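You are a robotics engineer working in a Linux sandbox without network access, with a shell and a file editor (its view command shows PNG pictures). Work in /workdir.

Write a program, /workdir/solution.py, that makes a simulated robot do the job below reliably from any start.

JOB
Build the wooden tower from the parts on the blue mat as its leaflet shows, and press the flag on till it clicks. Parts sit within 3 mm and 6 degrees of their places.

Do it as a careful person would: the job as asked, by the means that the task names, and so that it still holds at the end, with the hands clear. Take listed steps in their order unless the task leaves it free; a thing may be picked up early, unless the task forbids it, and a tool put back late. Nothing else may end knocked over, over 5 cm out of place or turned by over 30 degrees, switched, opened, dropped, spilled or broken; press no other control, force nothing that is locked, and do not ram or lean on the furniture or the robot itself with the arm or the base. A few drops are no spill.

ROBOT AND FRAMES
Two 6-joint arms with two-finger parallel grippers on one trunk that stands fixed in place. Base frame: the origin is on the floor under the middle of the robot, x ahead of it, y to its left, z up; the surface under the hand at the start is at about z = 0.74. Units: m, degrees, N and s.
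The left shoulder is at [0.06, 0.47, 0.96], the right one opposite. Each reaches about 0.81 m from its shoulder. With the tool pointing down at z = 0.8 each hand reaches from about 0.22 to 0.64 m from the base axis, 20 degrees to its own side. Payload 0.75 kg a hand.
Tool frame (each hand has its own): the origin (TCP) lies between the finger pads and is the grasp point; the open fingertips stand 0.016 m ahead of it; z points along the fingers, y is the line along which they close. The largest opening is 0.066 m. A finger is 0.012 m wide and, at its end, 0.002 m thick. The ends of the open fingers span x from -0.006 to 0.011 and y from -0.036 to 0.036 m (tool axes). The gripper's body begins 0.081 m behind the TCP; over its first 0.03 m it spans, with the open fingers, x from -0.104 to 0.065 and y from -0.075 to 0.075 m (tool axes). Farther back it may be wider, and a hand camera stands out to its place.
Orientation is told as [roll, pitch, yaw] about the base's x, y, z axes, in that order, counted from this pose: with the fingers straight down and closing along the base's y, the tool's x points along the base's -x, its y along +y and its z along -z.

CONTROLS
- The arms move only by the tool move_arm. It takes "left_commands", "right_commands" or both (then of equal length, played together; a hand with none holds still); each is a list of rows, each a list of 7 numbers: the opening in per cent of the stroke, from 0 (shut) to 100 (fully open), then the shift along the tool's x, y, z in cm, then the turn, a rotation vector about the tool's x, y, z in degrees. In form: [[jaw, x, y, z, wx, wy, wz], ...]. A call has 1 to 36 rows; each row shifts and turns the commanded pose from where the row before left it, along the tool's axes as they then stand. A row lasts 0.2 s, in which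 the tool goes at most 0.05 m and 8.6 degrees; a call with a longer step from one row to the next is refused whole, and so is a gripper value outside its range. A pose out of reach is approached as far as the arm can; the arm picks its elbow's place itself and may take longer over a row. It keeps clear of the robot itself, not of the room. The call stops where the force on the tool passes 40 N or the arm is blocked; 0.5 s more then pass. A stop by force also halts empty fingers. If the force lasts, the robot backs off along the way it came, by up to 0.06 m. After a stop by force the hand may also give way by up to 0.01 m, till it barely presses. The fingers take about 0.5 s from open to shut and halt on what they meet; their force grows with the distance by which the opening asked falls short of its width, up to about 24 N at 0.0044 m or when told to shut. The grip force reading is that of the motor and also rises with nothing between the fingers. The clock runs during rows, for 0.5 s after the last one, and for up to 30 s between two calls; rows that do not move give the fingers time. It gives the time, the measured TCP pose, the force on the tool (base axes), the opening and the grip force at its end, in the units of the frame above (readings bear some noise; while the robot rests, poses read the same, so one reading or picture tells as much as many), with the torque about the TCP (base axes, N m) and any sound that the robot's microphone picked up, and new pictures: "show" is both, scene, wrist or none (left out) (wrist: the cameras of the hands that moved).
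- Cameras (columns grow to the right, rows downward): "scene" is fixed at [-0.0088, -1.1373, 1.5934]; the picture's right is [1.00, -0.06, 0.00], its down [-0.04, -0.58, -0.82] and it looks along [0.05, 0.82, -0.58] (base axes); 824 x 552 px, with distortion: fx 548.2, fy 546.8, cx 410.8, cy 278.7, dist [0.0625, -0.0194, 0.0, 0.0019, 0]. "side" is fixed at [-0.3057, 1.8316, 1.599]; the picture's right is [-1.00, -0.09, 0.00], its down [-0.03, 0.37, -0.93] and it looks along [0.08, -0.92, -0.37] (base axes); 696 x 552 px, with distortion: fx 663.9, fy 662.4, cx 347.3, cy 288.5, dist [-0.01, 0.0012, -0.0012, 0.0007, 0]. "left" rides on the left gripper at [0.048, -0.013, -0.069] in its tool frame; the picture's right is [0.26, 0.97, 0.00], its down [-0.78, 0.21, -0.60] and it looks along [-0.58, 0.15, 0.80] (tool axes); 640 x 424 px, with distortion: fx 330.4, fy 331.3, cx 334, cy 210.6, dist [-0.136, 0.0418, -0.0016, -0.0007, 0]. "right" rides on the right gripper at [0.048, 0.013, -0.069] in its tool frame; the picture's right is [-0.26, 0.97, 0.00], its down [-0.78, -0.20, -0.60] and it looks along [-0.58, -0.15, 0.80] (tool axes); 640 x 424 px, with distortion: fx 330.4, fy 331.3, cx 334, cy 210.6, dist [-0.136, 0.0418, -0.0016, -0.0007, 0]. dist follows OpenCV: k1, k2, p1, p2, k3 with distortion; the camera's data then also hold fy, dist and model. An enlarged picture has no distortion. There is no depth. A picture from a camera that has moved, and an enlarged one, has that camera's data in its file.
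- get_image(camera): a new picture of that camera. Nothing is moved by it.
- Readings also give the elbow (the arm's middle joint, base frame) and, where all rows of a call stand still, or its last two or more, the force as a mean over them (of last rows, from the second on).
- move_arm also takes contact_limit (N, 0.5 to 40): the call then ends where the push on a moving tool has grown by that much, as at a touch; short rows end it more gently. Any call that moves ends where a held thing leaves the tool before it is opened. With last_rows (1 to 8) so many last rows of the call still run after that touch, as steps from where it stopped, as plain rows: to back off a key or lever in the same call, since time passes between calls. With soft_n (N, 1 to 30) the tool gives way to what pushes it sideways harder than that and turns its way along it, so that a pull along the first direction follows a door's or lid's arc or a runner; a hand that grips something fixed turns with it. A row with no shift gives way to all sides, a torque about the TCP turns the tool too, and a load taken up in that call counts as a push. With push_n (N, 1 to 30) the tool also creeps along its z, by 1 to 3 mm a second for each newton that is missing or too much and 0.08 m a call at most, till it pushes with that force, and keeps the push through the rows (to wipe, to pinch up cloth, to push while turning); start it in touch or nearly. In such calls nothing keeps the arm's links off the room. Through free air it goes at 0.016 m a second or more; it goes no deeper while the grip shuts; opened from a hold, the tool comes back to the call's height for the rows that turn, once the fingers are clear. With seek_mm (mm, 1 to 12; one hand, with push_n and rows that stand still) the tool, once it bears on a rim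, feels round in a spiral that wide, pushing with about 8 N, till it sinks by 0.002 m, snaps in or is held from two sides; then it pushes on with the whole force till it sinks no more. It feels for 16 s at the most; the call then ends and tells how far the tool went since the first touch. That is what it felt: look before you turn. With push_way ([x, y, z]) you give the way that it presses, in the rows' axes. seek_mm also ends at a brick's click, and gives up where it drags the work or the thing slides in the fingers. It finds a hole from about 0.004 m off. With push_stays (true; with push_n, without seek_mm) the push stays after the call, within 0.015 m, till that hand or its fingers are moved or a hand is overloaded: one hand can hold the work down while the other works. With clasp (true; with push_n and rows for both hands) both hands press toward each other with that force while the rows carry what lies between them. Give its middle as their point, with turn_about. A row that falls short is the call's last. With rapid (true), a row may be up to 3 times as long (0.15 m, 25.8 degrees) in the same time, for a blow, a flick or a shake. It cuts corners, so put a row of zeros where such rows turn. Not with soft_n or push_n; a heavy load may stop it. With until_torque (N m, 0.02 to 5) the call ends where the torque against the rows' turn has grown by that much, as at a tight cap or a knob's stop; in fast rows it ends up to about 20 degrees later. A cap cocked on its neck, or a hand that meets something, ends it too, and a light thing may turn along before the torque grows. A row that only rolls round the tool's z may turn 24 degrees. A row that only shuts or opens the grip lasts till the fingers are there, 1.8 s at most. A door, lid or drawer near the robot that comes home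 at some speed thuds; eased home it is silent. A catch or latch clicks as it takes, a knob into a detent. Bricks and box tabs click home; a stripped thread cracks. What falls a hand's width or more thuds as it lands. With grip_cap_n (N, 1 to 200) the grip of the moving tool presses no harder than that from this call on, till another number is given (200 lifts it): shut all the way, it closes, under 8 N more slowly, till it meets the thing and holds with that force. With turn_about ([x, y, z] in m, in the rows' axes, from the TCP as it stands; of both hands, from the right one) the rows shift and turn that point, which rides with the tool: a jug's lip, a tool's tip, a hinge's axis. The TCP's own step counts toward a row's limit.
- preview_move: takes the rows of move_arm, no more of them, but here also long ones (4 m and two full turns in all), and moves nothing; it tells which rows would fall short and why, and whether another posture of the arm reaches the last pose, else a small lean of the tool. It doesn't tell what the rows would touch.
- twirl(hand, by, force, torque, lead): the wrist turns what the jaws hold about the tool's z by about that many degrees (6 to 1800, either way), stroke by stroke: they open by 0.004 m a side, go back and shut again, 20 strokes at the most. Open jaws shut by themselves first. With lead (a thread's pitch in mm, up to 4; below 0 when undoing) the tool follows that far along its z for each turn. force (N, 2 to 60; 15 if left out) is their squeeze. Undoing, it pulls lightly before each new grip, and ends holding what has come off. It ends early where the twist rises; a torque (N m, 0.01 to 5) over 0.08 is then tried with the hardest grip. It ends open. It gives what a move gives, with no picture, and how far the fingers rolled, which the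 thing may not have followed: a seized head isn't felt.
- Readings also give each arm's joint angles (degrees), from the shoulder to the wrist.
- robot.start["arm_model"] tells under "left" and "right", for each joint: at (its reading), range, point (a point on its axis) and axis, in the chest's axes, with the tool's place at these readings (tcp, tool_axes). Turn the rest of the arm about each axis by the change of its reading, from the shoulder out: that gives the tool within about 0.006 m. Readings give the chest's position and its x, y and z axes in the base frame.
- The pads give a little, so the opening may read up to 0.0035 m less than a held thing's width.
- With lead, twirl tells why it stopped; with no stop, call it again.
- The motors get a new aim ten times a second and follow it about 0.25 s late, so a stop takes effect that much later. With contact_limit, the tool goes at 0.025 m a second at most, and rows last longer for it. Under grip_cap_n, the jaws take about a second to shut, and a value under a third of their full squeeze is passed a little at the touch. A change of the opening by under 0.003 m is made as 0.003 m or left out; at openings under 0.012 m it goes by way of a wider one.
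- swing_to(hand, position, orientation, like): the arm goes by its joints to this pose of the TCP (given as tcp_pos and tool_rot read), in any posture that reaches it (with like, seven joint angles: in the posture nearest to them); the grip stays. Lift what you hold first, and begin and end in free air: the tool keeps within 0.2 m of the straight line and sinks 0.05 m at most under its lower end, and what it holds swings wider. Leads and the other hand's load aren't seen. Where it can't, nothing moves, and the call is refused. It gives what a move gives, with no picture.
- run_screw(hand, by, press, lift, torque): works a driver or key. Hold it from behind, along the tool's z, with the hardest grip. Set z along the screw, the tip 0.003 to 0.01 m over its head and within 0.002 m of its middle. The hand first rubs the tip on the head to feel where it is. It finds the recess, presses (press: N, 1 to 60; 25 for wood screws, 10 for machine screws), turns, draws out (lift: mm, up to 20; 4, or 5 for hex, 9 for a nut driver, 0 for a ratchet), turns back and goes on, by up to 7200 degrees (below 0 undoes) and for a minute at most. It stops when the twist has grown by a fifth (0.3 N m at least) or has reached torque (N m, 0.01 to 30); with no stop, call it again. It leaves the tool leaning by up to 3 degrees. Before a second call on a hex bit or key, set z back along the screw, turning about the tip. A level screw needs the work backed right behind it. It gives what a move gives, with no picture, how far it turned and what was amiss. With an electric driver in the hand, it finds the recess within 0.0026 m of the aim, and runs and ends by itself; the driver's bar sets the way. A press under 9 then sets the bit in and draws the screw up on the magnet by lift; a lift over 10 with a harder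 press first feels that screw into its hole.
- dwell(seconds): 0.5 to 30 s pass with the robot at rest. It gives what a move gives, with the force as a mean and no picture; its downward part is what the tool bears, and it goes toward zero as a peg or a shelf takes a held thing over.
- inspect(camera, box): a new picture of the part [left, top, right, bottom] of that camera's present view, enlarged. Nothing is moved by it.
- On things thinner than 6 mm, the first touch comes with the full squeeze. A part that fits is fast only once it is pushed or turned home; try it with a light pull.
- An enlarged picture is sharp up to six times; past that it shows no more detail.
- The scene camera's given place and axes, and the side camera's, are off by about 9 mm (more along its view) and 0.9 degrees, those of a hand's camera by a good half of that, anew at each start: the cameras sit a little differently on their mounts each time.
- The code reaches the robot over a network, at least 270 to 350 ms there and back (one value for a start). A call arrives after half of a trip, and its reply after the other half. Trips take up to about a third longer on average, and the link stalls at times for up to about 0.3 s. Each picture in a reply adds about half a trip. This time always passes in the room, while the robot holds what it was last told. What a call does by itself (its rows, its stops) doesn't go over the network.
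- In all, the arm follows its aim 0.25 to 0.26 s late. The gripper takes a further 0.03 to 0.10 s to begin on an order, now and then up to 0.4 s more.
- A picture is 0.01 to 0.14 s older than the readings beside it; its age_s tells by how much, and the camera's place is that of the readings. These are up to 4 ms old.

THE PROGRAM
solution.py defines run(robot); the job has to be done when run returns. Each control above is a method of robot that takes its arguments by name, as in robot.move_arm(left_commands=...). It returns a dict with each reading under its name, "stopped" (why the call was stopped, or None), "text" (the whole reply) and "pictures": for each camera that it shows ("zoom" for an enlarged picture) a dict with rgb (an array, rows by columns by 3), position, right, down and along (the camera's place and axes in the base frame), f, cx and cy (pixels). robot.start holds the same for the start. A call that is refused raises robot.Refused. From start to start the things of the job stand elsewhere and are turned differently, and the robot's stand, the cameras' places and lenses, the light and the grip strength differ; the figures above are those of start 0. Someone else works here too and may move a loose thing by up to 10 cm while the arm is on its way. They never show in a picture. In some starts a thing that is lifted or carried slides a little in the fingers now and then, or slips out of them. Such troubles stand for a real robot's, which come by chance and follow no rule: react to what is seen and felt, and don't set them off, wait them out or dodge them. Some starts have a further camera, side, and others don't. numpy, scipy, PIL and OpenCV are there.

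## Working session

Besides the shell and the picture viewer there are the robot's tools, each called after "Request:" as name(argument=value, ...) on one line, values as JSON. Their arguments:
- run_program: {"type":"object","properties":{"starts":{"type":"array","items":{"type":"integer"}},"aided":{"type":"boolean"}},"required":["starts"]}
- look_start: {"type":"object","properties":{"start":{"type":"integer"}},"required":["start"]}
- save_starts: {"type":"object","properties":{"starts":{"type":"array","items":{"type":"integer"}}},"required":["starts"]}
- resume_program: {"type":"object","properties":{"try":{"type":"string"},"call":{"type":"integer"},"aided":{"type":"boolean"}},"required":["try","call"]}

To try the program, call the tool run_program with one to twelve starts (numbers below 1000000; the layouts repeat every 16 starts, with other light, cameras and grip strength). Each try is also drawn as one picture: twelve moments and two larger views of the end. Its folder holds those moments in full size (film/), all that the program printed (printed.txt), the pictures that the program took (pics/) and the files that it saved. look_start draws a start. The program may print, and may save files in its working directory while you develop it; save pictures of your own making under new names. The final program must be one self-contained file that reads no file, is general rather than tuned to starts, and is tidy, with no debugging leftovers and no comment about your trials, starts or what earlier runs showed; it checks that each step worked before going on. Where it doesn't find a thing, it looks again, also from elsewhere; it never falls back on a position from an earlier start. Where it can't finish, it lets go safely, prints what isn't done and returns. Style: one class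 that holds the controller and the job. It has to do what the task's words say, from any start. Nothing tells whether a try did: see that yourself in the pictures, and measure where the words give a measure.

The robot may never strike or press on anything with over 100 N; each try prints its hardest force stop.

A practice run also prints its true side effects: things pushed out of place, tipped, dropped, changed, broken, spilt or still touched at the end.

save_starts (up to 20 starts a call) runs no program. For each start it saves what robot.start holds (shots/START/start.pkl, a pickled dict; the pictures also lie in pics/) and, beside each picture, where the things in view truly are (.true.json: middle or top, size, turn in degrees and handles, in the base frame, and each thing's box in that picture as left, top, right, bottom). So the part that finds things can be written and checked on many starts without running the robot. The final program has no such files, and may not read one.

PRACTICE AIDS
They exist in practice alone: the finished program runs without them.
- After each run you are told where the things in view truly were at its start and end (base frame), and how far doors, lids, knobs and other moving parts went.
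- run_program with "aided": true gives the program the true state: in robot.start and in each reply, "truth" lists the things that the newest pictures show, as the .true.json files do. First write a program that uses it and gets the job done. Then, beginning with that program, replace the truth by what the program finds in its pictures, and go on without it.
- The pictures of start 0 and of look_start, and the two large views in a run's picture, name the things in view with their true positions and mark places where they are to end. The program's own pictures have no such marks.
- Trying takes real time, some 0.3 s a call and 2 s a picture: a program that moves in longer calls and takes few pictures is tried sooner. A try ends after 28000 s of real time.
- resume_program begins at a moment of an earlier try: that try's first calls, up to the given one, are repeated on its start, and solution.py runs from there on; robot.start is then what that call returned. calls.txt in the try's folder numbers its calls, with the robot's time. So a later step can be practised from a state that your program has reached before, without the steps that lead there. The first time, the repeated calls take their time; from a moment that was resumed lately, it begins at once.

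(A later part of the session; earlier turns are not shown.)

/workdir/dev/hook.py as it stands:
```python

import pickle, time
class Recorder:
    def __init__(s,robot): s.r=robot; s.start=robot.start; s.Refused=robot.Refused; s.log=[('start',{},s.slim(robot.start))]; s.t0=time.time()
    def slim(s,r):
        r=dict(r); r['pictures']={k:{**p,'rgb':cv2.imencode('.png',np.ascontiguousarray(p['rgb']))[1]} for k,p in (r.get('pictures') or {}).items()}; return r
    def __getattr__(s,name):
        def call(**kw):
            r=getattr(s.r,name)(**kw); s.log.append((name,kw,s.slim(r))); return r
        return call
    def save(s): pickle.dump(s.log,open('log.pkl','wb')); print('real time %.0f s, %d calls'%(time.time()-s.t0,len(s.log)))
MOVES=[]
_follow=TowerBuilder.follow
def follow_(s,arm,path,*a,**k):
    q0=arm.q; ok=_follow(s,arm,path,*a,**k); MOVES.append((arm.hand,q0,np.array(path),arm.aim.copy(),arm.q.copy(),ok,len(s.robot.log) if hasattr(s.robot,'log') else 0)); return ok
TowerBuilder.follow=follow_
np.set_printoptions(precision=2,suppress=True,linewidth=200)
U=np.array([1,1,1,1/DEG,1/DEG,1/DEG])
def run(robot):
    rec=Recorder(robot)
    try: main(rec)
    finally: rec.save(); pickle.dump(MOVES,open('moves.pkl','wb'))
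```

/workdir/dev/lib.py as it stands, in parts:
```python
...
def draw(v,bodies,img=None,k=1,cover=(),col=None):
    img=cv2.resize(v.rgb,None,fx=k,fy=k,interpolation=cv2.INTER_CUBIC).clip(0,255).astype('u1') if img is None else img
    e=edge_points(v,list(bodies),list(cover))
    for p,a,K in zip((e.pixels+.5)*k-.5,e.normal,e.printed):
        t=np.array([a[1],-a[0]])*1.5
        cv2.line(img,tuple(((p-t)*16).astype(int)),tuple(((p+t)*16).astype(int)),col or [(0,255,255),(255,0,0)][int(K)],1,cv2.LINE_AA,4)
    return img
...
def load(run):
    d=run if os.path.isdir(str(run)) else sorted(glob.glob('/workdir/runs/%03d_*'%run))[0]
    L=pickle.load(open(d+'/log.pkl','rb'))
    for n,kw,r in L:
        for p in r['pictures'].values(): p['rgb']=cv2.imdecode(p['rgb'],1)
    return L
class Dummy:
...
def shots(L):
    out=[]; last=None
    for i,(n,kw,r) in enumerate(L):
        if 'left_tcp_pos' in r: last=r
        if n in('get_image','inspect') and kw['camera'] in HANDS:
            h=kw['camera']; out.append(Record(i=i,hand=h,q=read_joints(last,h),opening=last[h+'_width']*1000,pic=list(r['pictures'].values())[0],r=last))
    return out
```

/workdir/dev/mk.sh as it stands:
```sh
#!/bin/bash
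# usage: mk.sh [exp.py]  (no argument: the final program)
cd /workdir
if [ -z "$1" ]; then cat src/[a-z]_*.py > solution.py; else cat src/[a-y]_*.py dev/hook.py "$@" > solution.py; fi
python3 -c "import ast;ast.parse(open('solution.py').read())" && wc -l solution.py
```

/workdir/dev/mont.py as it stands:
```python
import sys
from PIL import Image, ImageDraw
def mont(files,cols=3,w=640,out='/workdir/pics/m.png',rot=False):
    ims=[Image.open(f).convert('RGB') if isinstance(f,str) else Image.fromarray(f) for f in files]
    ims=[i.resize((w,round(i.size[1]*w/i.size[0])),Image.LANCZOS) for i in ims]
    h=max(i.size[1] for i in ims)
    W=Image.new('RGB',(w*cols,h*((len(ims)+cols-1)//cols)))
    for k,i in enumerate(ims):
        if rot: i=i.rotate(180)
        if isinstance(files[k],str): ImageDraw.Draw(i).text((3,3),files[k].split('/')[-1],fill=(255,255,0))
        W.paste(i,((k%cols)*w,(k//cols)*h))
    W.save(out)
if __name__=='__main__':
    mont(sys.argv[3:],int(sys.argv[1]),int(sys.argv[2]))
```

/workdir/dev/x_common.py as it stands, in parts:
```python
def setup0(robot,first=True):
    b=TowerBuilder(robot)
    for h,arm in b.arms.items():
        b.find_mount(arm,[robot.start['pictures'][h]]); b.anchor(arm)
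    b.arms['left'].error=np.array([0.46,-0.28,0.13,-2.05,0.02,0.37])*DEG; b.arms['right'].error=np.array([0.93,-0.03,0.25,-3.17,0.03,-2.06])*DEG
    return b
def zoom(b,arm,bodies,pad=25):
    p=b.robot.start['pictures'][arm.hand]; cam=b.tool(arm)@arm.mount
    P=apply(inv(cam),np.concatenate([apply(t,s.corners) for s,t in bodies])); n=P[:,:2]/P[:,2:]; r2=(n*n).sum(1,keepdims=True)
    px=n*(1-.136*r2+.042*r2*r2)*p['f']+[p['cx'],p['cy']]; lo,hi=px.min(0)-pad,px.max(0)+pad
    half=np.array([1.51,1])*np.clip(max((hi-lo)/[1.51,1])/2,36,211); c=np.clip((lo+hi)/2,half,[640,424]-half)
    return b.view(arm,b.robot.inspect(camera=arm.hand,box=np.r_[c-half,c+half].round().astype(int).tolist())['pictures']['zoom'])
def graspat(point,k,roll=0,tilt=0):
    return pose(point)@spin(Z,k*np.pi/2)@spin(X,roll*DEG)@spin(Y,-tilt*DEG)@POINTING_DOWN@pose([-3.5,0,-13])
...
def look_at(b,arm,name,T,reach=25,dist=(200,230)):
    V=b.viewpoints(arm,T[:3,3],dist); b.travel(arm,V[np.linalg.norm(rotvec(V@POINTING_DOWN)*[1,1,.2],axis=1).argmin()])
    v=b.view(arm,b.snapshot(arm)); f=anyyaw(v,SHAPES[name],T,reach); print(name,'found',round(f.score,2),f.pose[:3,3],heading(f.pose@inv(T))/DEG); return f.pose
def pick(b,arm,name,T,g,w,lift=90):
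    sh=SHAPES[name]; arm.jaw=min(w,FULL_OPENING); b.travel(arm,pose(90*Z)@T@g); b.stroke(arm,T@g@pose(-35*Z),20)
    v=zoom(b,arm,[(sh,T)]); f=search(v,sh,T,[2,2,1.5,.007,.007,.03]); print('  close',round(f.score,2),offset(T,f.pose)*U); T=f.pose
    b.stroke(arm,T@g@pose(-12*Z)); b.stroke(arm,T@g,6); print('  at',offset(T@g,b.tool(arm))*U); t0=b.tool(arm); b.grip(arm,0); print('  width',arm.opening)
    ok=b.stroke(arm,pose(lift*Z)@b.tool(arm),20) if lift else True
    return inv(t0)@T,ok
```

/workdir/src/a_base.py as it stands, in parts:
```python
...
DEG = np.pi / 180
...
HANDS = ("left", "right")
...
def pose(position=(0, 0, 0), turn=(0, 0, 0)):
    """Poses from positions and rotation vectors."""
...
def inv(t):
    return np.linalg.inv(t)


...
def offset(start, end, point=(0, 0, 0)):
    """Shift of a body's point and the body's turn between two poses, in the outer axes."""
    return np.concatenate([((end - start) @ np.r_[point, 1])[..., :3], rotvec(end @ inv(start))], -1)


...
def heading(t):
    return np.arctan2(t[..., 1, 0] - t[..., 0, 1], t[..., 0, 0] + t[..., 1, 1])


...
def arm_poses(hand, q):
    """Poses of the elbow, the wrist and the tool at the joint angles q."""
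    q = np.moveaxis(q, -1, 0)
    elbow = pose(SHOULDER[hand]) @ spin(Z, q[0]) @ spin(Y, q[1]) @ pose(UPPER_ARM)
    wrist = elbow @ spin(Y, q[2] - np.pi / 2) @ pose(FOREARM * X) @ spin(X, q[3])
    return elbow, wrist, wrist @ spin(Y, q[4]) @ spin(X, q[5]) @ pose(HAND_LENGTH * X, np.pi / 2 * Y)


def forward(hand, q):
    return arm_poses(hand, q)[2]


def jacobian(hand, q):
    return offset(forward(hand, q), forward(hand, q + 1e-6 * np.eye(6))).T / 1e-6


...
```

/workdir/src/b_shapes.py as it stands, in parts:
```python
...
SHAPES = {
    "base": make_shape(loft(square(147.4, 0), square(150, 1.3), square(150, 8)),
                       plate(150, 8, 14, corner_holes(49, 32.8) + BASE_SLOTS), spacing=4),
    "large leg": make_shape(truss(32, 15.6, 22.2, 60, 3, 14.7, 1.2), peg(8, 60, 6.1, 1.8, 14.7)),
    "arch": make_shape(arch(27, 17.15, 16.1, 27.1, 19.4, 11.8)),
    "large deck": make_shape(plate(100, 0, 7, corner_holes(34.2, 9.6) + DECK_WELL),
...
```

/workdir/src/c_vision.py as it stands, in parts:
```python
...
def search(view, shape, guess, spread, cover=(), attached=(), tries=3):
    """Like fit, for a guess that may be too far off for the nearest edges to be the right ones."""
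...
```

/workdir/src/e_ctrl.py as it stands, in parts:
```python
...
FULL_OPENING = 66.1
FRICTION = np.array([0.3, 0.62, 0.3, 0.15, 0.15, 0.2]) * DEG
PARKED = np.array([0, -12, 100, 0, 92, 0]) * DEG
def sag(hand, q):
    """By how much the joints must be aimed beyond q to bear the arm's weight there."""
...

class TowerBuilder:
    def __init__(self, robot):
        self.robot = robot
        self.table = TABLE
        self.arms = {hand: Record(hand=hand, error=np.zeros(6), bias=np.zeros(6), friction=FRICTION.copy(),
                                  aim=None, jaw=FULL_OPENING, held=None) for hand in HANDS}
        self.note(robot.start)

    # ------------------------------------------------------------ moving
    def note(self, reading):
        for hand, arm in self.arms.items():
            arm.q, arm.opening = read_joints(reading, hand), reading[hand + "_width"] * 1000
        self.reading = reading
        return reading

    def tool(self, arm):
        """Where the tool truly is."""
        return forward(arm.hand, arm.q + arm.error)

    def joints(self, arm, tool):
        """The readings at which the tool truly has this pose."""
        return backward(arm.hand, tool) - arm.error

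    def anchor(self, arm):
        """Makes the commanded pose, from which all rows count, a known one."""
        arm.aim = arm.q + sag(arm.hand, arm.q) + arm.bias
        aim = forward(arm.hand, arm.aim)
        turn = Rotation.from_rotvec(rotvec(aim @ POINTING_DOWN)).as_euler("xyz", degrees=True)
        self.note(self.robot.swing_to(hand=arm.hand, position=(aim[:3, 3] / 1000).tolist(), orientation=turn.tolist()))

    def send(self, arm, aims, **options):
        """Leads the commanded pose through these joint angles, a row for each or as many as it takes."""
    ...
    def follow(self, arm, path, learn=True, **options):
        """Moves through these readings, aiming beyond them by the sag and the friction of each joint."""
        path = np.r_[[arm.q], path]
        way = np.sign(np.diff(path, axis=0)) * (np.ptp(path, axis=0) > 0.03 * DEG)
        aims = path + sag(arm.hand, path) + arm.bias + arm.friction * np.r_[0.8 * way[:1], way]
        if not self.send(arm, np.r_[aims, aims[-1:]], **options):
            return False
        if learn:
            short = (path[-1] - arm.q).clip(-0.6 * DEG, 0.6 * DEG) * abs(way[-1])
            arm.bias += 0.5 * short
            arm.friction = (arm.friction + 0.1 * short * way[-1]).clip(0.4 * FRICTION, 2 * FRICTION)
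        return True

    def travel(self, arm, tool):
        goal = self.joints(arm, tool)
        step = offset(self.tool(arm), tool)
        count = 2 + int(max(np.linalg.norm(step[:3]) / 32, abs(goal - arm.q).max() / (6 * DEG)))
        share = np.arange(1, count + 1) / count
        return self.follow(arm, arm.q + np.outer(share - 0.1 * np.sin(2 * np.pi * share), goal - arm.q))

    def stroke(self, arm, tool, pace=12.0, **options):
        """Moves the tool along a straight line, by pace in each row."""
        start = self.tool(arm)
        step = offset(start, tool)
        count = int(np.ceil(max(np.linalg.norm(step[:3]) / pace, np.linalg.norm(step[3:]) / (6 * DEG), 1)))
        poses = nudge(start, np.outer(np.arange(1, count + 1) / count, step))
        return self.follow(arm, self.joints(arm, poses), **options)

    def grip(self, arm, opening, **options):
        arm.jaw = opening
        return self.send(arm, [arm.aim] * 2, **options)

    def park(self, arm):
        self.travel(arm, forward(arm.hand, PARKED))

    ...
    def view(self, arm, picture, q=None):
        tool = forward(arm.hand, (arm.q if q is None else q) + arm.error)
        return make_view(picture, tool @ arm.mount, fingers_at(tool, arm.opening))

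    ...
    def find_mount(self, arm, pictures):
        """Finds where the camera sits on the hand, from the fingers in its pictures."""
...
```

```bash
cd /workdir; cat > dev/t7.py <<'E'
exec(open('/workdir/dev/lib.py').read())
L=load(12); b=TowerBuilder(Dummy(L))
for h,arm in b.arms.items(): b.find_mount(arm,[L[0][2]['pictures'][h]])
b.arms['right'].error=np.array([0.93,-0.03,0.25,-3.17,0.03,-2.06])*DEG
S=shots(L); arm=b.arms['right']; ims=[]
B=pose([531.35,-99.46,740],[0,0,6*DEG])
for s in S[:5]:
    arm.opening=s.opening; v=b.view(arm,s.pic,s.q); print(s.i,forward('right',s.q+arm.error)[:3,3])
    ims.append(draw(v,[(SHAPES['base'],B)]+v.cover)[:422])
cv2.imwrite('/workdir/pics/m.png',np.vstack([np.hstack(ims[:2]),np.hstack([ims[2],ims[4]])])[...,::-1])
for n,kw,r in L[:8]:
    if 'truth' in r:
        print(n,[(t['name'],t['centre'],t['yaw']) for t in r['truth'] if 'base' in t['name']])
for i,(n,kw,r) in enumerate(L[:22]):
    if r.get('truth'): print(i,n,[(t['name'],t['centre'],t['yaw']) for t in r['truth'] if 'base' in t['name']])
E
python3 dev/t7.py
```

```text
5 [490.92 -90.8  914.59]
8 [ 543.17 -169.2   802.52]
12 [ 540.33 -173.92  764.34]
16 [ 472.34 -179.09  766.68]
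20 [411.26 -95.33 916.98]
start [('tower base', [0.533, -0.097, 0.747], -84.0)]
swing_to [('tower base', [0.533, -0.097, 0.747], -84.0)]
swing_to [('tower base', [0.533, -0.097, 0.747], -84.0)]
move_arm [('tower base', [0.533, -0.097, 0.747], -84.0)]
move_arm [('tower base', [0.533, -0.097, 0.747], -84.0)]
get_image [('tower base', [0.533, -0.097, 0.747], -84.0)]
move_arm [('tower base', [0.533, -0.097, 0.747], -84.0)]
move_arm [('tower base', [0.543, -0.101, 0.747], -84.0)]
0 start [('tower base', [0.533, -0.097, 0.747], -84.0)]
1 swing_to [('tower base', [0.533, -0.097, 0.747], -84.0)]
2 swing_to [('tower base', [0.533, -0.097, 0.747], -84.0)]
3 move_arm [('tower base', [0.533, -0.097, 0.747], -84.0)]
4 move_arm [('tower base', [0.533, -0.097, 0.747], -84.0)]
5 get_image [('tower base', [0.533, -0.097, 0.747], -84.0)]
6 move_arm [('tower base', [0.533, -0.097, 0.747], -84.0)]
7 move_arm [('tower base', [0.543, -0.101, 0.747], -84.0)]
8 inspect [('tower base', [0.59, -0.118, 0.747], -85.0)]
9 move_arm [('tower base', [0.59, -0.118, 0.747], -85.0)]
10 move_arm [('tower base', [0.59, -0.118, 0.747], -85.0)]
11 move_arm [('tower base', [0.59, -0.118, 0.747], -85.0)]
12 inspect [('tower base', [0.59, -0.118, 0.747], -85.0)]
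13 move_arm [('tower base', [0.575, -0.121, 0.747], -88.0)]
14 move_arm [('tower base', [0.556, -0.125, 0.747], -93.0)]
15 move_arm [('tower base', [0.537, -0.127, 0.747], -98.0)]
16 inspect [('tower base', [0.536, -0.127, 0.747], -98.0)]
17 move_arm [('tower base', [0.53, -0.129, 0.747], -97.0)]
18 move_arm [('tower base', [0.529, -0.13, 0.747], -97.0)]
19 move_arm [('tower base', [0.529, -0.13, 0.747], -97.0)]
20 get_image [('tower base', [0.529, -0.13, 0.747], -97.0)]
21 move_arm [('tower base', [0.529, -0.13, 0.747], -97.0)]
```

View /workdir/pics/m.png

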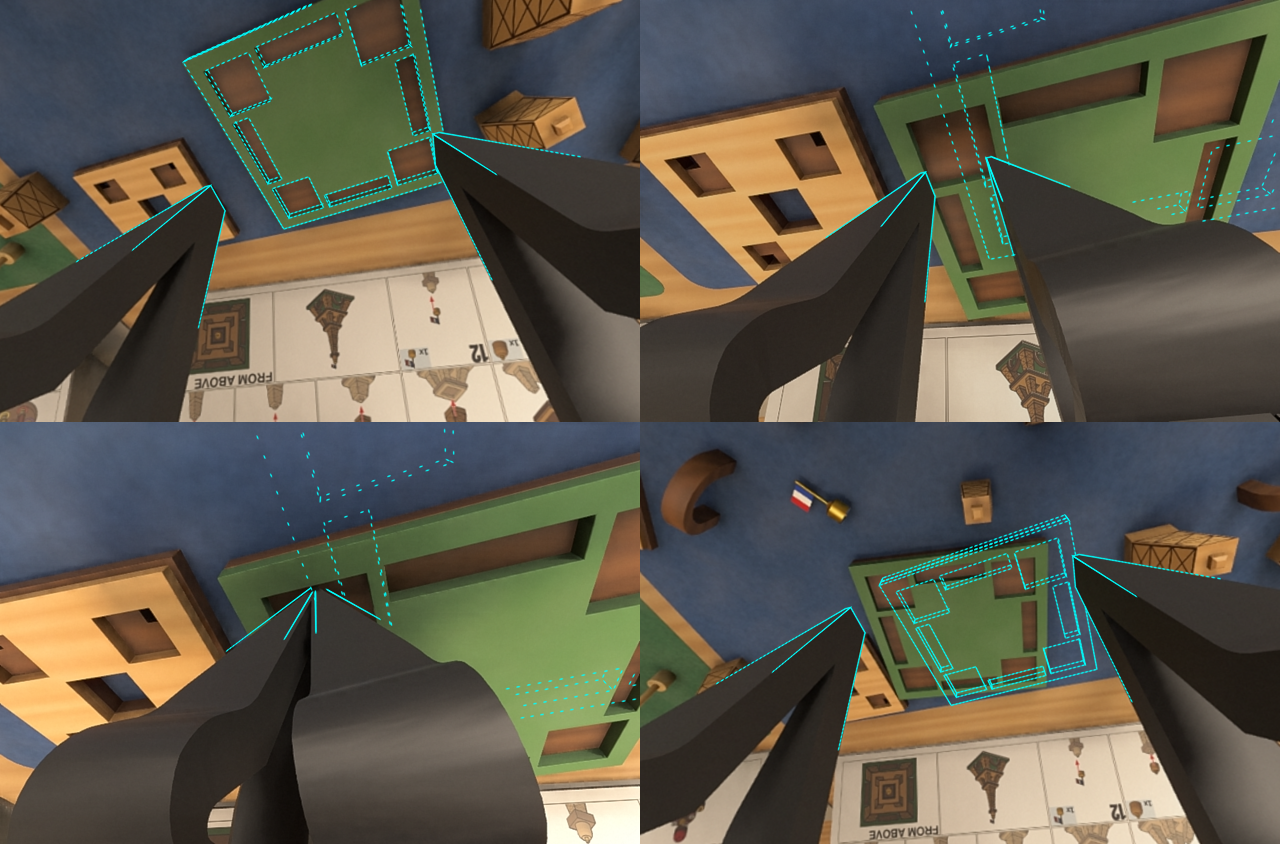

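```bash
cd /workdir
cat dev/t3.py; ls runs/*/moves.pkl; cat > dev/t8.py <<'E'
exec(open('/workdir/dev/lib.py').read())
def data(run):
    M=pickle.load(open(glob.glob('/workdir/runs/%03d_*/moves.pkl'%run)[0],'rb')); return M
def ev(runs,R,Qb,Qw,minmove,verbose=False):
    out=[]
    for run in runs:
        st={h:(np.c_[np.zeros(6),FRICTION],np.array([np.diag([.3*DEG,.3*f])**2 for f in FRICTION])) for h in HANDS}
        for h,q0,path,aim,q,ok,i in data(run):
            if not ok or (run==12 and (13<=i<=16 or i>36 and abs(forward(h,path[-1])[2,3]-forward(h,q)[2,3])>3)): continue
            p=np.r_[[q0],path]; way=np.sign(p[-1]-p[-2]); x,P=st[h]
            moved=((q-q0)*way>minmove*DEG)
            y=aim-q-sag(h,q); H=np.c_[np.ones(6),way]; e=(y-(H*x).sum(1))
            P[:,0,0]+=(Qb*DEG)**2*np.linalg.norm(q-q0)+(Qw*DEG)**2
            PH=(P@H[...,None])[...,0]; K=PH/((PH*H).sum(1)+(R*DEG)**2)[:,None]*moved[:,None]
            x+=K*e[:,None]; P-=K[:,:,None]*PH[:,None,:]
            out.append((e*moved,jacobian(h,q)@(e*moved),np.linalg.norm(offset(forward(h,q0),forward(h,q))[:3]),moved))
        if verbose: print(run,{h:st[h][0].T/DEG for h in HANDS})
    E=np.array([o[0] for o in out]);C=np.array([o[1] for o in out]);D=np.array([o[2] for o in out]);Mv=np.array([o[3] for o in out])
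    return [np.sqrt((C[m]**2).mean(0))*U for m in (D<5,(D>=5)&(D<45),D>=45)],np.sqrt((E**2).sum(0)/Mv.sum(0))/DEG
for R,Qb,Qw in [(.1,.1,0),(.1,.2,0),(.1,.05,0),(.1,.1,.03),(.1,.4,0),(.1,0,0)]:
    print(R,Qb,Qw,*ev([10,11,12],R,Qb,Qw,.05)[0],ev([10,11,12],R,Qb,Qw,.05)[1])
ev([10,11,12],.1,.1,0,.05,True)
E
python3 dev/t8.py
```

```text
from lib import *
obs,mount=pickle.load(open('/tmp/obs.pkl','rb')); obs=[o for o in obs if o[0].i not in(5,30,34)]
M=pickle.load(open('/workdir/runs/010_start0/moves.pkl','rb'))
way={i:np.sign(p[-1]-q0) for h,q0,p,aim,q,ok,i in M}
c=SHAPES['base'].centre
for mode in('q','qX','qg','qXg','qb','qXgb'):
    def res(x,raw=False):
        out=[]; B=pose([533+x[0],-97+x[1],740+x[2]],[0,0,-84*DEG+x[3]/100])
        for s,T,I in obs:
            k=HANDS.index(s.hand); p=x[4+12*k:16+12*k]; g=x[28:34]; bl=x[34:40]
            dq=p[:6]*DEG+('g' in mode)*g*sag(s.hand,s.q)+('b' in mode)*bl*way[s.i]*DEG*.1
            W=forward(s.hand,s.q+dq)@pose(p[6:9]*('X' in mode),p[9:]*DEG*.3*('X' in mode))@mount[s.hand]@T
            e=offset(B,W,c); C=np.linalg.inv(I)+np.diag(np.array([.7]*3+[.2*DEG]*3)**2)
            out.append(e*U if raw else np.linalg.solve(np.linalg.cholesky(C),e))
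        if raw: return np.array(out)
        return np.r_[np.ravel(out),x[:4]/[50,50,10,50],x[4:10]/2,x[10:16]/1,x[16:22]/2,x[22:28],x[28:]/1]
    r=least_squares(res,np.zeros(40)); x=r.x; print(mode,round(2*r.cost,1),res(x,True).std(0),'\n  base',x[:4],'L',x[4:16],'\n  R',x[16:28],'g',x[28:34],'b',x[34:])
    if mode in('q',): print(res(x,True))
runs/010_start0/moves.pkl
runs/011_start0/moves.pkl
runs/012_start0/moves.pkl
0.1 0.1 0 [0.98 0.7  1.84 0.16 0.27 0.17] [0.98 0.73 2.23 0.21 0.25 0.18] [1.16 1.02 1.9  0.33 0.29 0.26] [0.13 0.23 0.25 0.35 0.32 0.35]
0.1 0.2 0 [0.98 0.7  1.77 0.16 0.27 0.18] [1.02 0.74 2.29 0.21 0.26 0.19] [1.31 1.14 2.   0.36 0.33 0.28] [0.14 0.24 0.27 0.38 0.34 0.39]
0.1 0.05 0 [0.97 0.7  1.88 0.16 0.27 0.16] [0.95 0.71 2.17 0.2  0.24 0.17] [1.04 0.94 1.81 0.31 0.25 0.25] [0.12 0.22 0.24 0.3  0.3  0.32]
0.1 0.1 0.03 [0.97 0.7  1.78 0.15 0.27 0.18] [1.02 0.75 2.3  0.21 0.26 0.18] [1.17 1.03 1.91 0.33 0.29 0.27] [0.13 0.23 0.25 0.35 0.32 0.35]
0.1 0.4 0 [0.99 0.7  1.7  0.15 0.27 0.2 ] [1.07 0.75 2.36 0.21 0.27 0.2 ] [1.44 1.24 2.12 0.39 0.36 0.3 ] [0.15 0.24 0.29 0.4  0.36 0.42]
0.1 0 0 [0.94 0.71 1.92 0.17 0.27 0.14] [0.91 0.73 2.16 0.19 0.24 0.18] [1.02 0.89 1.91 0.28 0.25 0.23] [0.12 0.24 0.25 0.27 0.29 0.29]
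10 {'left': array([[ 0.07,  0.28,  0.13, -0.1 , -0.18,  0.08],
       [ 0.3 ,  0.63,  0.34,  0.2 ,  0.07,  0.35]]), 'right': array([[ 0.06,  0.46, -0.28, -0.  ,  0.04,  0.27],
       [ 0.37,  0.63,  0.41,  0.28,  0.1 ,  0.44]])}
11 {'left': array([[ 0.  , -0.38,  0.39,  0.18, -0.42,  0.03],
       [ 0.35,  0.7 ,  0.45,  0.18,  0.03,  0.38]]), 'right': array([[ 0.14,  0.6 , -0.46, -0.22,  0.14,  0.09],
       [ 0.27,  0.67,  0.39,  0.13,  0.1 ,  0.25]])}
12 {'left': array([[ 0.11,  0.29, -0.01, -0.13, -0.04,  0.12],
       [ 0.31,  0.52,  0.3 ,  0.15,  0.15,  0.2 ]]), 'right': array([[ 0.03,  0.27, -0.2 , -0.09,  0.08,  0.12],
       [ 0.34,  0.78,  0.34,  0.07,  0.08,  0.21]])}
```

```bash
cd /workdir; cat > dev/t9.py <<'E'
exec(open('/workdir/dev/lib.py').read())
M=pickle.load(open('/workdir/runs/012_start0/moves.pkl','rb'))
for h,q0,path,aim,q,ok,i in M[17:60]:
    f=lambda v:' '.join('%5.2f'%x for x in v)
    print(i,f((path[-1]-q0)[:5]/DEG),'|',f((q-path[-1])[:5]/DEG),'|',f((aim-q-sag(h,q))[:5]/DEG),'|',f(offset(forward(h,path[-1]),forward(h,q))[:3]))
E
python3 dev/t9.py
```

```text
31  3.44 21.94 -31.46  0.24  8.67 |  0.06 -0.26  0.30 -0.00 -0.08 |  0.31  1.01 -0.97 -0.01  0.33 | -1.04 -0.13  0.78
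32 -0.05  3.35  2.12  0.01 -5.43 | -0.01  0.05 -0.26 -0.14  0.50 | -0.29  0.87  0.27  0.06 -0.36 |  0.00 -0.55  0.77
33 -0.00  1.36  0.23  0.15 -1.88 | -0.01  0.32 -0.19 -0.18  0.40 |  0.03  0.57  0.34  0.17 -0.56 | -0.59 -1.11 -1.93
35  0.44  1.07 -1.66 -1.32  1.78 | -0.02 -0.23  0.01  0.04 -0.06 |  0.36  0.92 -0.68 -0.12 -0.00 |  0.68  0.37  1.91
36  0.02  0.23 -0.01 -0.04  0.06 |  0.00 -0.07 -0.00 -0.05 -0.09 |  0.03  0.90 -0.20 -0.06  0.06 |  0.50  0.19  0.60
37 -0.00  0.07  0.00  0.05  0.09 |  0.00 -0.05  0.00 -0.03  0.01 |  0.03  0.92 -0.21  0.13  0.01 |  0.09 -0.02  0.41
39 -0.19  0.73  0.21 -0.20 -1.18 |  0.02 -0.04  0.07  0.19  0.02 | -0.31  0.94  0.20 -0.25 -0.35 | -0.73  0.42  0.07
41  0.00 -1.20 -0.34  0.02  1.54 | -0.00  0.23 -0.21 -0.09 -0.04 |  0.02 -0.66 -0.50  0.02  0.05 |  0.83  0.23 -1.01
42 -0.66 -1.41  0.52  0.05  0.14 |  0.00  0.28  0.01  0.09  0.06 | -0.30 -0.85  0.30 -0.05 -0.04 | -0.99 -0.34 -2.48
43  0.23  1.18 -0.17 -0.11 -1.36 | -0.14 -0.21  0.00  0.01 -0.46 |  0.49  0.93 -0.59 -0.22  0.11 |  2.48  0.21  1.83
45 -0.55  0.16  0.32  0.18 -0.03 |  0.12 -0.12  0.29 -0.16  0.04 | -0.36  0.97  0.01  0.14  0.01 | -1.64 -0.40 -0.25
46 -0.12  0.12 -0.29  0.16 -0.04 |  0.05  0.23 -0.45 -0.07  0.34 | -0.36  0.69 -0.25  0.16 -0.42 |  0.65  0.69  0.03
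47 -0.05 -0.23  0.45  0.07 -0.34 | -0.06 -0.09  0.26  0.20 -0.28 | -0.28 -0.61  0.05 -0.07  0.00 | -0.27 -0.13 -0.34
48  0.06  0.09 -0.26 -0.20  0.28 | -0.05 -0.12  0.28  0.05 -0.09 |  0.43  0.94 -0.82 -0.26  0.25 | -0.72 -0.83 -0.24
50 -0.13  0.66  0.31  0.04 -1.09 |  0.06 -0.45 -0.33  0.04  0.80 | -0.35  1.35  0.37 -0.05 -0.88 | -0.02  0.83  5.42
52  0.00 -1.18 -0.38  0.02  1.56 | -0.02  0.47 -0.14  0.06  0.03 |  0.05 -0.88 -0.44 -0.21 -0.06 | -0.40 -0.22 -3.42
53 -0.45 -0.83  0.19 -0.05 -0.07 |  0.04 -0.06  0.21 -0.24 -0.51 | -0.36 -0.64  0.08 -0.01  0.07 |  0.78 -0.04 -0.49
54  0.33  1.06  0.51  0.23 -1.21 | -0.13 -0.01  0.18  0.20 -0.19 |  0.51  1.01 -0.02 -0.14  0.05 |  0.01 -0.68 -0.69
56 -0.05  0.05  0.16 -0.23 -0.25 | -0.17  0.12  0.01  0.13  0.15 | -0.12  0.88  0.05 -0.31 -0.18 | -0.13 -1.41 -1.10
57  0.17 -0.12 -0.01 -0.13 -0.15 |  0.15  0.09 -0.05 -0.29  0.24 |  0.37 -0.80 -0.25  0.02 -0.36 | -0.94 -0.06 -0.61
58 -0.15 -0.09  0.05  0.29 -0.24 |  0.04 -0.16  0.14  0.02 -0.48 | -0.29 -0.60 -0.09 -0.00  0.22 |  0.83  1.04  0.81
59 -0.04  0.16 -0.14 -0.02  0.48 | -0.06 -0.01  0.05  0.00 -0.06 | -0.21  0.97 -0.75 -0.05  0.32 |  0.25 -0.45 -0.11
61 -0.13  0.36  0.72 -0.17 -1.29 |  0.04 -0.24 -0.71  0.29  1.05 | -0.28  1.21  0.67 -0.40 -1.01 |  0.44  1.89  5.33
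63 -0.00 -1.19 -0.38  0.02  1.57 |  0.02  0.24  0.01 -0.10  0.09 |  0.06 -0.80 -0.51 -0.10 -0.03 | -0.76 -0.70 -2.16
64  0.43 -0.70  0.09 -0.18 -0.07 | -0.01  0.07 -0.04 -0.11 -0.16 |  0.43 -0.78  0.35 -0.18 -0.19 |  0.75  0.03 -0.41
65 -0.51  0.84  0.95  0.09 -1.67 | -0.06 -0.09  0.40 -0.08 -0.52 | -0.20  1.07 -0.08  0.02  0.27 |  0.07 -0.90 -1.09
67 -0.11  0.21 -0.21 -0.03  0.15 |  0.07  0.24 -0.21  0.02  0.58 | -0.30  0.80 -0.44 -0.12 -0.31 | -1.55 -0.17 -1.14
68 -0.07 -0.24  0.21 -0.02 -0.58 |  0.04 -0.06 -0.04 -0.21 -0.15 | -0.31 -0.75  0.21  0.11 -0.03 |  0.92  0.23  0.66
69 -0.04  0.06  0.04  0.21  0.15 | -0.07  0.16 -0.02  0.13  0.17 | -0.22  0.76  0.22 -0.15 -0.16 | -0.58 -0.67 -1.24
70  0.07 -0.16  0.02 -0.13 -0.17 |  0.04 -0.11  0.03 -0.14 -0.02 |  0.39 -0.73 -0.17 -0.10 -0.18 |  0.15  0.03  0.77
72 -0.11  0.71  0.31 -0.16 -1.21 |  0.04 -0.55 -0.12  0.24  0.60 | -0.30  1.42  0.33 -0.40 -0.78 | -0.39  1.00  5.32
74  0.00 -1.20 -0.38  0.02  1.58 | -0.01  0.20  0.14 -0.11 -0.46 |  0.07 -0.75 -0.59 -0.10  0.15 |  0.47 -0.25 -2.33
75 -0.34  0.66 -2.60 -0.40  1.83 | -0.10  0.27  0.19 -0.15 -0.25 | -0.19  0.84 -0.72 -0.15  0.22 | -0.04 -1.64 -3.30
76  0.06  0.28  1.38  0.11 -1.87 |  0.12  0.11 -0.13 -0.11 -0.14 |  0.32  0.84  0.28  0.04 -0.12 |  0.41  1.12 -0.37
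78 -0.21  0.52 -0.30  0.19 -0.06 |  0.08 -0.03  0.09  0.01 -0.06 | -0.36  0.92 -0.68 -0.01 -0.12 | -0.64  0.47 -0.15
79 -0.08  0.03 -0.09 -0.01  0.06 |  0.05  0.12 -0.20 -0.00  0.23 | -0.37  0.79 -0.45 -0.09 -0.03 | -0.16  0.39 -0.13
80 -0.05 -0.12  0.20  0.00 -0.23 | -0.04  0.01 -0.10  0.00 -0.06 | -0.32 -0.87  0.38 -0.09 -0.17 |  0.84  0.17  0.37
81  0.04 -0.01  0.10 -0.00  0.06 | -0.05 -0.05  0.09 -0.10 -0.00 |  0.37  0.03  0.24  0.01  0.09 |  0.03 -0.81  0.03
83  0.00  0.33  0.52 -0.14 -1.17 |  0.01 -0.40 -0.33  0.18  0.76 |  0.01  1.23  0.61 -0.35 -0.96 |  0.09  0.78  4.96
85  0.00 -1.18 -0.38  0.03  1.57 | -0.03  0.07  0.16  0.00 -0.32 |  0.05 -0.78 -0.55 -0.09  0.16 |  0.10 -0.20 -1.31
86  0.50 -0.35 -0.57 -0.29  0.49 | -0.11  0.11 -0.24  0.10  0.40 |  0.46 -0.86 -0.25 -0.37 -0.37 |  0.16 -0.66  0.12
87 -0.30  0.58  1.56 -0.13 -2.42 |  0.04  0.31  0.03 -0.14 -0.10 | -0.31  0.69  0.48 -0.20 -0.50 | -0.55 -0.41 -2.84
89 -0.06 -0.36  0.60  0.01 -0.71 |  0.04 -0.27  0.26 -0.14 -0.35 | -0.33 -0.67  0.23 -0.02 -0.18 |  0.35  0.12  1.22
```

```bash
cd /workdir; cat > dev/t10.py <<'E'
exec(open('/workdir/dev/lib.py').read())
import sys
runs=[int(a) for a in sys.argv[1:]] or [10,11,12]
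R=[]
for run in runs:
    M=pickle.load(open(glob.glob('/workdir/runs/%03d_*/moves.pkl'%run)[0],'rb'))
    for h,q0,path,aim,q,ok,i in M:
        if not ok or (run==12 and (13<=i<=16 or i>36 and abs(forward(h,path[-1])[2,3]-forward(h,q)[2,3])>4)): continue
        p=np.r_[[q0],path]; way=np.sign(p[-1]-p[-2]); moved=(q-q0)*way>.15*DEG
        def H(q):
            e,w,t=arm_poses(h,q); return np.stack([e[...,2,3],w[...,2,3],t[...,2,2]*100,t[...,2,0]*100],-1)
        G=(H(q+1e-6*np.eye(6))-H(q))/1e-6/100
        R.append((run,h,q,way,moved,(aim-q)/DEG,G,sag(h,q)/DEG))
print(len(R))
for j in range(6):
    r=[x for x in R if x[4][j]]
    y=np.array([x[5][j] for x in r]); w=np.array([x[3][j] for x in r]); G=np.array([x[6][j] for x in r]); s=np.array([x[7][j] for x in r]); L=np.array([x[1]=='left' for x in r])
    for nm,A in (('cur',np.c_[w,s*0+1]),('G',np.c_[w,G]),('G1',np.c_[w,G,s*0+1]),('Gf',np.c_[w,G,w*abs(s)]),('GL',np.c_[w,G,L,w*L])):
        yy=y-s*(nm=='cur'); x=least_squares(lambda x:np.r_[A@x-yy,.05*x],np.zeros(A.shape[1]),loss='soft_l1',f_scale=.2).x; e=A@x-yy
        print(j,len(y),nm,x,round(e.std(),3),round(np.median(abs(e))*1.48,3))
E
python3 dev/t10.py
```

```text
235
0 141 cur [0.33 0.04] 0.115 0.096
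0 141 G [ 0.32  0.   -0.    0.    0.  ] 0.116 0.108
0 141 G1 [ 0.33 -0.    0.    0.    0.    0.04] 0.115 0.096
0 141 Gf [ 0.32  0.   -0.    0.    0.    0.  ] 0.116 0.108
0 141 GL [ 0.31 -0.   -0.    0.    0.    0.01  0.03] 0.115 0.103
1 223 cur [0.67 0.12] 0.233 0.198
1 223 G [0.72 0.26 0.14 0.16 0.01] 0.212 0.184
1 223 G1 [ 0.71  0.22  0.19  0.19 -0.02  0.18] 0.21 0.184
1 223 Gf [ 0.27  0.17  0.17  0.12 -0.01  0.36] 0.197 0.174
1 223 GL [ 0.73  0.36  0.08 -0.02 -0.02 -0.25 -0.03] 0.19 0.167
2 215 cur [ 0.39 -0.08] 0.247 0.243
2 215 G [0.39 0.   0.19 0.15 0.12] 0.245 0.237
2 215 G1 [ 0.39  0.    0.17  0.14  0.13 -0.05] 0.245 0.233
2 215 Gf [ 0.1  -0.    0.19  0.1   0.12  0.86] 0.244 0.223
2 215 GL [0.37 0.   0.21 0.26 0.14 0.17 0.04] 0.233 0.218
3 160 cur [ 0.16 -0.  ] 0.28 0.236
3 160 G [ 0.1   0.   -0.    0.83 -0.08] 0.221 0.189
3 160 G1 [ 0.09 -0.   -0.    0.84 -0.05 -0.02] 0.221 0.177
3 160 Gf [ 0.1   0.   -0.    0.83 -0.08  0.  ] 0.221 0.189
3 160 GL [ 0.08  0.    0.    0.81 -0.07  0.01  0.04] 0.221 0.189
4 224 cur [ 0.04 -0.05] 0.275 0.27
4 224 G [ 0.08  0.    0.    0.23 -0.13] 0.229 0.244
4 224 G1 [ 0.08  0.    0.    0.25 -0.12 -0.02] 0.229 0.245
4 224 Gf [ 0.07 -0.    0.    0.23 -0.13  0.11] 0.229 0.237
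4 224 GL [ 0.08 -0.   -0.    0.2  -0.1  -0.13 -0.02] 0.223 0.227
5 185 cur [0.29 0.05] 0.293 0.269
5 185 G [ 0.29  0.    0.    0.   -0.06] 0.292 0.229
5 185 G1 [ 0.28  0.   -0.   -0.   -0.12  0.06] 0.291 0.262
5 185 Gf [ 0.29  0.    0.    0.   -0.06  0.  ] 0.292 0.229
5 185 GL [ 0.24  0.   -0.   -0.   -0.09  0.01  0.15] 0.284 0.247
```

```bash
cd /workdir; python3 - <<'E'
s=open('src/e_ctrl.py').read()
a=s.index('FRICTION = '); b=s.index('class TowerBuilder')
s=s[:a]+'''FRICTION = np.array([0.33, 0.26, 0.25, 0.08, 0.07, 0.28]) * DEG
COMPLIANCE = np.array([0, 1, 1.1, 6, 1.8, 0]) * DEG / 100
PARKED = np.array([0, -12, 100, 0, 92, 0]) * DEG


def sag(hand, q):
    """By how much the joints must be aimed beyond q to bear the arm's weight there."""
    frames = arm_poses(hand, q[..., None, :] + 1e-6 * np.eye(7, 6))
    energy = sum(share * frame[..., 2, 3] for share, frame in zip((0.17, 0.105, 0.065), frames))
    return COMPLIANCE * (energy[..., :6] - energy[..., 6:]) / 1e-6


'''+s[b:]
s=s.replace('''                arm.aim = arm.q + sag(arm.hand, arm.q) + arm.bias
                return False''','''                arm.aim = arm.q
                return False''')
a=s.index('        way = np.sign(np.diff'); b=s.index('    def travel')
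s=s[:a]+'''        way = np.sign(np.diff(path, axis=0)) * (np.ptp(path, axis=0) > 0.03 * DEG)
        weight = sag(arm.hand, path)
        aims = path + weight + arm.bias + (arm.friction + 0.38 * abs(weight)) * np.r_[0.8 * way[:1], way]
        if not self.send(arm, np.r_[aims, aims[-1:]], **options):
            return False
        if learn:
            short = (path[-1] - arm.q).clip(-0.4 * DEG, 0.4 * DEG) * (abs(path[-1] - path[0]) > 0.3 * DEG)
            arm.bias += 0.15 * short
            arm.friction += 0.1 * short * way[-1]
        return True

'''+s[b:]
open('src/e_ctrl.py','w').write(s)
E
cat > dev/x_drag.py <<'E'
def flat(T,n): return pose([*T[:2,3],740],[0,0,(heading(T)+np.pi/n)%(2*np.pi/n)-np.pi/n])
def main(robot):
    b=setup0(robot); arm=b.arms['right']; b.park(b.arms['left']); bs=SHAPES['base']
    B=flat(look_at(b,arm,'base',pose([533,-97,740]),10,(260,)),4); g=graspat((0,-70.7,12),0,0,0)
    b.travel(arm,pose(90*Z)@B@g); b.stroke(arm,B@g@pose(-35*Z),20); b.robot.dwell(seconds=1); b.stroke(arm,pose(90*Z)@B@g,20)
    B=flat(look_at(b,arm,'base',B,80,(260,)),4)
    g=graspat((0,-70.7,12),0,0,15); print(b.joints(arm,B@g)/DEG)
    H,ok=pick(b,arm,'base',B,g,20,0); zoom(b,arm,[(bs,B)]); B=b.tool(arm)@H
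    goal=pose([505,-90,740]); ok=b.stroke(arm,goal@inv(H),6,learn=False); print('drag',ok,offset(goal,b.tool(arm)@H)*U,b.reading['right_wrist_force'],arm.opening)
    v=zoom(b,arm,[(bs,b.tool(arm)@H)]); f=search(v,bs,b.tool(arm)@H,[4,4,1.5,.007,.007,.05]); print(f.score,offset(b.tool(arm)@H,f.pose)*U)
    b.grip(arm,20); b.stroke(arm,pose(100*Z)@b.tool(arm),20); arm.jaw=FULL_OPENING
    B=flat(look_at(b,arm,'base',f.pose,10,(260,)),4); print(B[:3,3],heading(B)/DEG)
    A=flat(look_at(b,arm,'arch',pose([374,-262,740])),2)
    H,ok=pick(b,arm,'arch',A,graspat((0,0,36),0),28); sh=SHAPES['arch']; seat=pose([0,-60,8])
    def measure(tag):
        nonlocal H,B
        P=b.tool(arm)@H; v=zoom(b,arm,[(sh,P)],45); f=search(v,sh,P,[1.5,1.5,1.5,.03,.03,.03],cover=[(bs,B)]); H=inv(b.tool(arm))@f.pose
        g=search(v,bs,B,[2,2,1.5,.006,.006,.01],cover=[(sh,f.pose)]); d=offset(B,g.pose)*U; B=g.pose; e=offset(np.eye(4),inv(B@seat)@f.pose)*U
        print('   %s %.2f %.2f'%(tag,f.score,g.score),e,'base moved',d[[0,1,2,5]]); return e
    def rel(): return offset(np.eye(4),inv(B@seat)@b.tool(arm)@H)*U
    def at(p,r=(0,0,0)): return B@seat@pose(p,np.array(r)*DEG)@inv(H)
    b.travel(arm,at([0,0,60]))
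    for trial,(mode,dx,dy) in enumerate([(m,x,y) for x,y in((0,0),(1,-1),(-1,-1),(-1,1),(1,1)) for m in 'STW']):
        print('trial',trial,mode,dx,dy); b.stroke(arm,at([0,0,20]),10); b.stroke(arm,at([0,0,10]),6); measure('hover')
        if mode=='S':
            b.stroke(arm,at([dx,dy,7]),6); print('   before',rel())
            r=b.note(robot.move_arm(right_commands=[[0]*7]*2,push_n=6,seek_mm=3)); print('   ',r['stopped'],r['text'][:260]); arm.aim=arm.q
        if mode=='W':
            b.stroke(arm,at([dx,dy,7]),6); print('   before',rel()); k=np.arange(24); a=k*2*np.pi/8; r=1.2+.6*(k>7)
            P=np.array([at([dx+x,dy+y,4]) for x,y in zip(r*np.cos(a),r*np.sin(a))]+[at([dx,dy,3])]); b.follow(arm,b.joints(arm,P),learn=False)
        if mode=='T':
            def corner(x,y,z,share):
                c=np.array([27,5.9,0]); return B@seat@pose(c+[x+dx,y+dy,z])@pose(turn=share*np.array([-12,3.5,0])*DEG)@pose(-c)@inv(H)
            b.stroke(arm,corner(-1.5,-1.5,9,1),6); print('   before',rel())
            P=np.array([corner(*e) for e in[(-1.5,-1.5,7,1),(-1.5,-1.5,4.5,1),(-1.5,-1.5,4.2,1),(0,0,4,1),(1.5,1.5,3.8,1),(2,2,3.5,.75),(2,2,3.2,.5),(2,2,3,.25),(1.5,1.5,2.5,0),(0,0,2,0)]]); b.follow(arm,b.joints(arm,P),learn=False)
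        print('   after',rel(),b.reading['right_wrist_force']); measure('end')
        if mode=='S': b.anchor(arm)
        if not b.stroke(arm,pose(12*Z)@b.tool(arm),6): break
    b.stroke(arm,at([0,0,30])); b.travel(arm,pose(40*Z)@A@inv(H)); b.stroke(arm,A@inv(H)); b.grip(arm,28); b.stroke(arm,pose(100*Z)@b.tool(arm),20)
E
dev/mk.sh dev/x_common.py dev/x_drag.py
```

```text
704 solution.py
```

Request:
run_program(starts=[0], aided=true)

```text
start 0: the program ran to its end; ended at 329 s after 149 calls; force stops 0; side effects: none; picture: runs/013_start0/film.png
truly, at the start (base frame, m): tower base middle [0.533, -0.097, 0.747], turned -84.0 degrees; large tower leg middle [0.558, 0.03, 0.773], turned -66.0 degrees; large tower leg middle [0.601, 0.135, 0.773], turned -17.0 degrees; large tower leg middle [0.487, 0.033, 0.773], turned -90.0 degrees; large tower leg middle [0.518, 0.142, 0.773], turned 158.0 degrees; tower arch middle [0.374, -0.262, 0.762], turned 128.0 degrees; tower arch middle [0.307, 0.128, 0.762], turned -170.0 degrees; tower arch middle [0.458, 0.114, 0.762], turned -74.0 degrees; tower arch middle [0.282, 0.233, 0.762], turned 124.0 degrees; large tower deck middle [0.568, -0.262, 0.746], turned -88.0 degrees; small tower leg middle [0.299, 0.076, 0.766], turned -161.0 degrees; small tower leg middle [0.339, -0.179, 0.766], turned -114.0 degrees; small tower leg middle [0.4, 0.149, 0.766], turned 164.0 degrees; small tower leg middle [0.375, -0.037, 0.766], turned -93.0 degrees; small tower deck middle [0.36, -0.345, 0.746], turned 147.0 degrees; wide tower shaft middle [0.531, -0.361, 0.765], turned 96.0 degrees
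truly, at the end (base frame, m): tower base middle [0.509, -0.09, 0.747], turned -93.0 degrees; large tower leg middle [0.558, 0.03, 0.773], turned -66.0 degrees; large tower leg middle [0.601, 0.135, 0.773], turned -17.0 degrees; large tower leg middle [0.487, 0.033, 0.773], turned -90.0 degrees; large tower leg middle [0.518, 0.142, 0.773], turned 158.0 degrees; tower arch middle [0.374, -0.264, 0.762], turned 128.0 degrees; tower arch middle [0.307, 0.128, 0.762], turned -170.0 degrees; tower arch middle [0.458, 0.114, 0.762], turned -74.0 degrees; tower arch middle [0.282, 0.233, 0.762], turned 124.0 degrees; large tower deck middle [0.568, -0.262, 0.746], turned -88.0 degrees; small tower leg middle [0.299, 0.076, 0.766], turned -161.0 degrees; small tower leg middle [0.339, -0.179, 0.766], turned -114.0 degrees; small tower leg middle [0.4, 0.149, 0.766], turned 164.0 degrees; small tower leg middle [0.375, -0.037, 0.766], turned -93.0 degrees; small tower deck middle [0.36, -0.345, 0.746], turned 147.0 degrees; wide tower shaft middle [0.531, -0.361, 0.765], turned 96.0 degrees
ved [-1.03 -0.96 -1.25 -0.05]
   before [ 0.01  0.83  6.53  0.11 -0.14  0.12]
    None time: 244.5
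left_tcp_pos: [0.3543, 0.4766, 1.0753]
left_tool_rot: [2.0, 0.1, 0.1]
left_wrist_force: [-0.8, -0.6, 0.3]
left_mean force: [0.0, -0.02, -0.03]
left_ft_torque: [-0.03, -0.02, 0.04]
left_width: 0.0661
left_grip_force: 0.0
left_joint angles: [0.1, -12
   after [ 5.35  4.99  4.69  1.84 -2.62  0.51] [11.4, 6.8, 6.0]
   end 0.82 0.81 [ 3.74  4.95  5.62  2.17 -1.41  0.52] base moved [ 0.47  0.17 -0.17 -0.21]
trial 10 T -1 1
   hover 0.81 0.83 [ 0.04 -0.29  9.81 -0.05  0.39  0.19] base moved [-0.15 -0.08  0.27  0.17]
   before [ -2.23  -0.25  12.48 -11.84   3.42  -0.18]
   after [ 0.36  1.72  3.25 -0.03 -0.26 -0.04] [11.3, 8.8, -3.4]
   end 0.83 0.83 [-0.12  0.3   3.8  -0.37  0.29 -0.03] base moved [-0.04  1.23 -0.47  0.07]
trial 11 W -1 1
   hover 0.83 0.81 [ 1.23  0.86  9.36  0.28 -0.3   0.19] base moved [-0.2  -0.2   0.28 -0.15]
   before [-0.57  0.06  6.58 -0.04  0.01 -0.22]
   after [-0.52  0.45  3.57  0.03 -0.09  0.18] [1.8, 0.0, 2.7]
   end 0.84 0.82 [-0.17  0.5   3.44 -0.11  0.12  0.32] base moved [-0.29 -0.13  0.16 -0.21]
trial 12 S 1 1
   hover 0.84 0.81 [ 0.48  0.35 10.53  0.09  0.05  0.43] base moved [-0.24 -0.   -0.02 -0.1 ]
   before [ 0.56 -0.16  6.99 -0.09  0.11 -0.21]
    stopped in row 2 (right hand): it sank and bears again, or is held from two sides; the commanded pose is now the measured one time: 287.3
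left_tcp_pos: [0.3543, 0.4766, 1.0753]
left_tool_rot: [2.0, 0.1, 0.1]
left_wrist_force: [0.8, -0.3, 0.3]
left_mean force: [0.06, -0.03, -0.03]
left_ft_torque: [0.01, 0.02, 0.01]
left_width: 0.0661
left_grip_force: 0.1
left_joint angles: [0.1, -12.2
   after [ 0.53  0.14 -0.67  0.69 -0.83  0.34] [2.8, 2.3, 1.6]
   end 0.82 0.83 [ 0.31  0.04 -0.2   0.31 -1.36  0.52] base moved [ 0.14 -0.23 -0.3  -0.17]
trial 13 T 1 1
   hover 0.82 0.82 [-0.34  0.66  9.61  0.3   0.8   0.3 ] base moved [-0.62 -0.2   0.27 -0.05]
   before [ -0.99  -0.31  11.15 -11.92   3.58  -0.17]
   after [ 2.68  2.47  4.44  0.13 -0.28  0.08] [12.0, 9.0, -1.8]
   end 0.85 0.84 [ 0.69  0.38  4.43 -0.22  0.4  -0.57] base moved [ 1.06  1.74 -0.06  0.64]
trial 14 W 1 1
   hover 0.82 0.83 [-0.15 -1.05  8.47 -0.36  0.45  0.09] base moved [ 0.07 -0.25  0.31 -0.06]
   before [ 0.26 -0.98  5.78 -0.41  0.3  -0.01]
   after [ 1.35  0.51  1.77  0.05 -0.16  0.03] [1.6, 0.2, 3.4]
   end 0.82 0.83 [ 0.69  0.5   2.14  0.2  -0.63 -0.  ] base moved [ 0.54  0.14 -0.18  0.06]
real time 307 s, 150 calls
```

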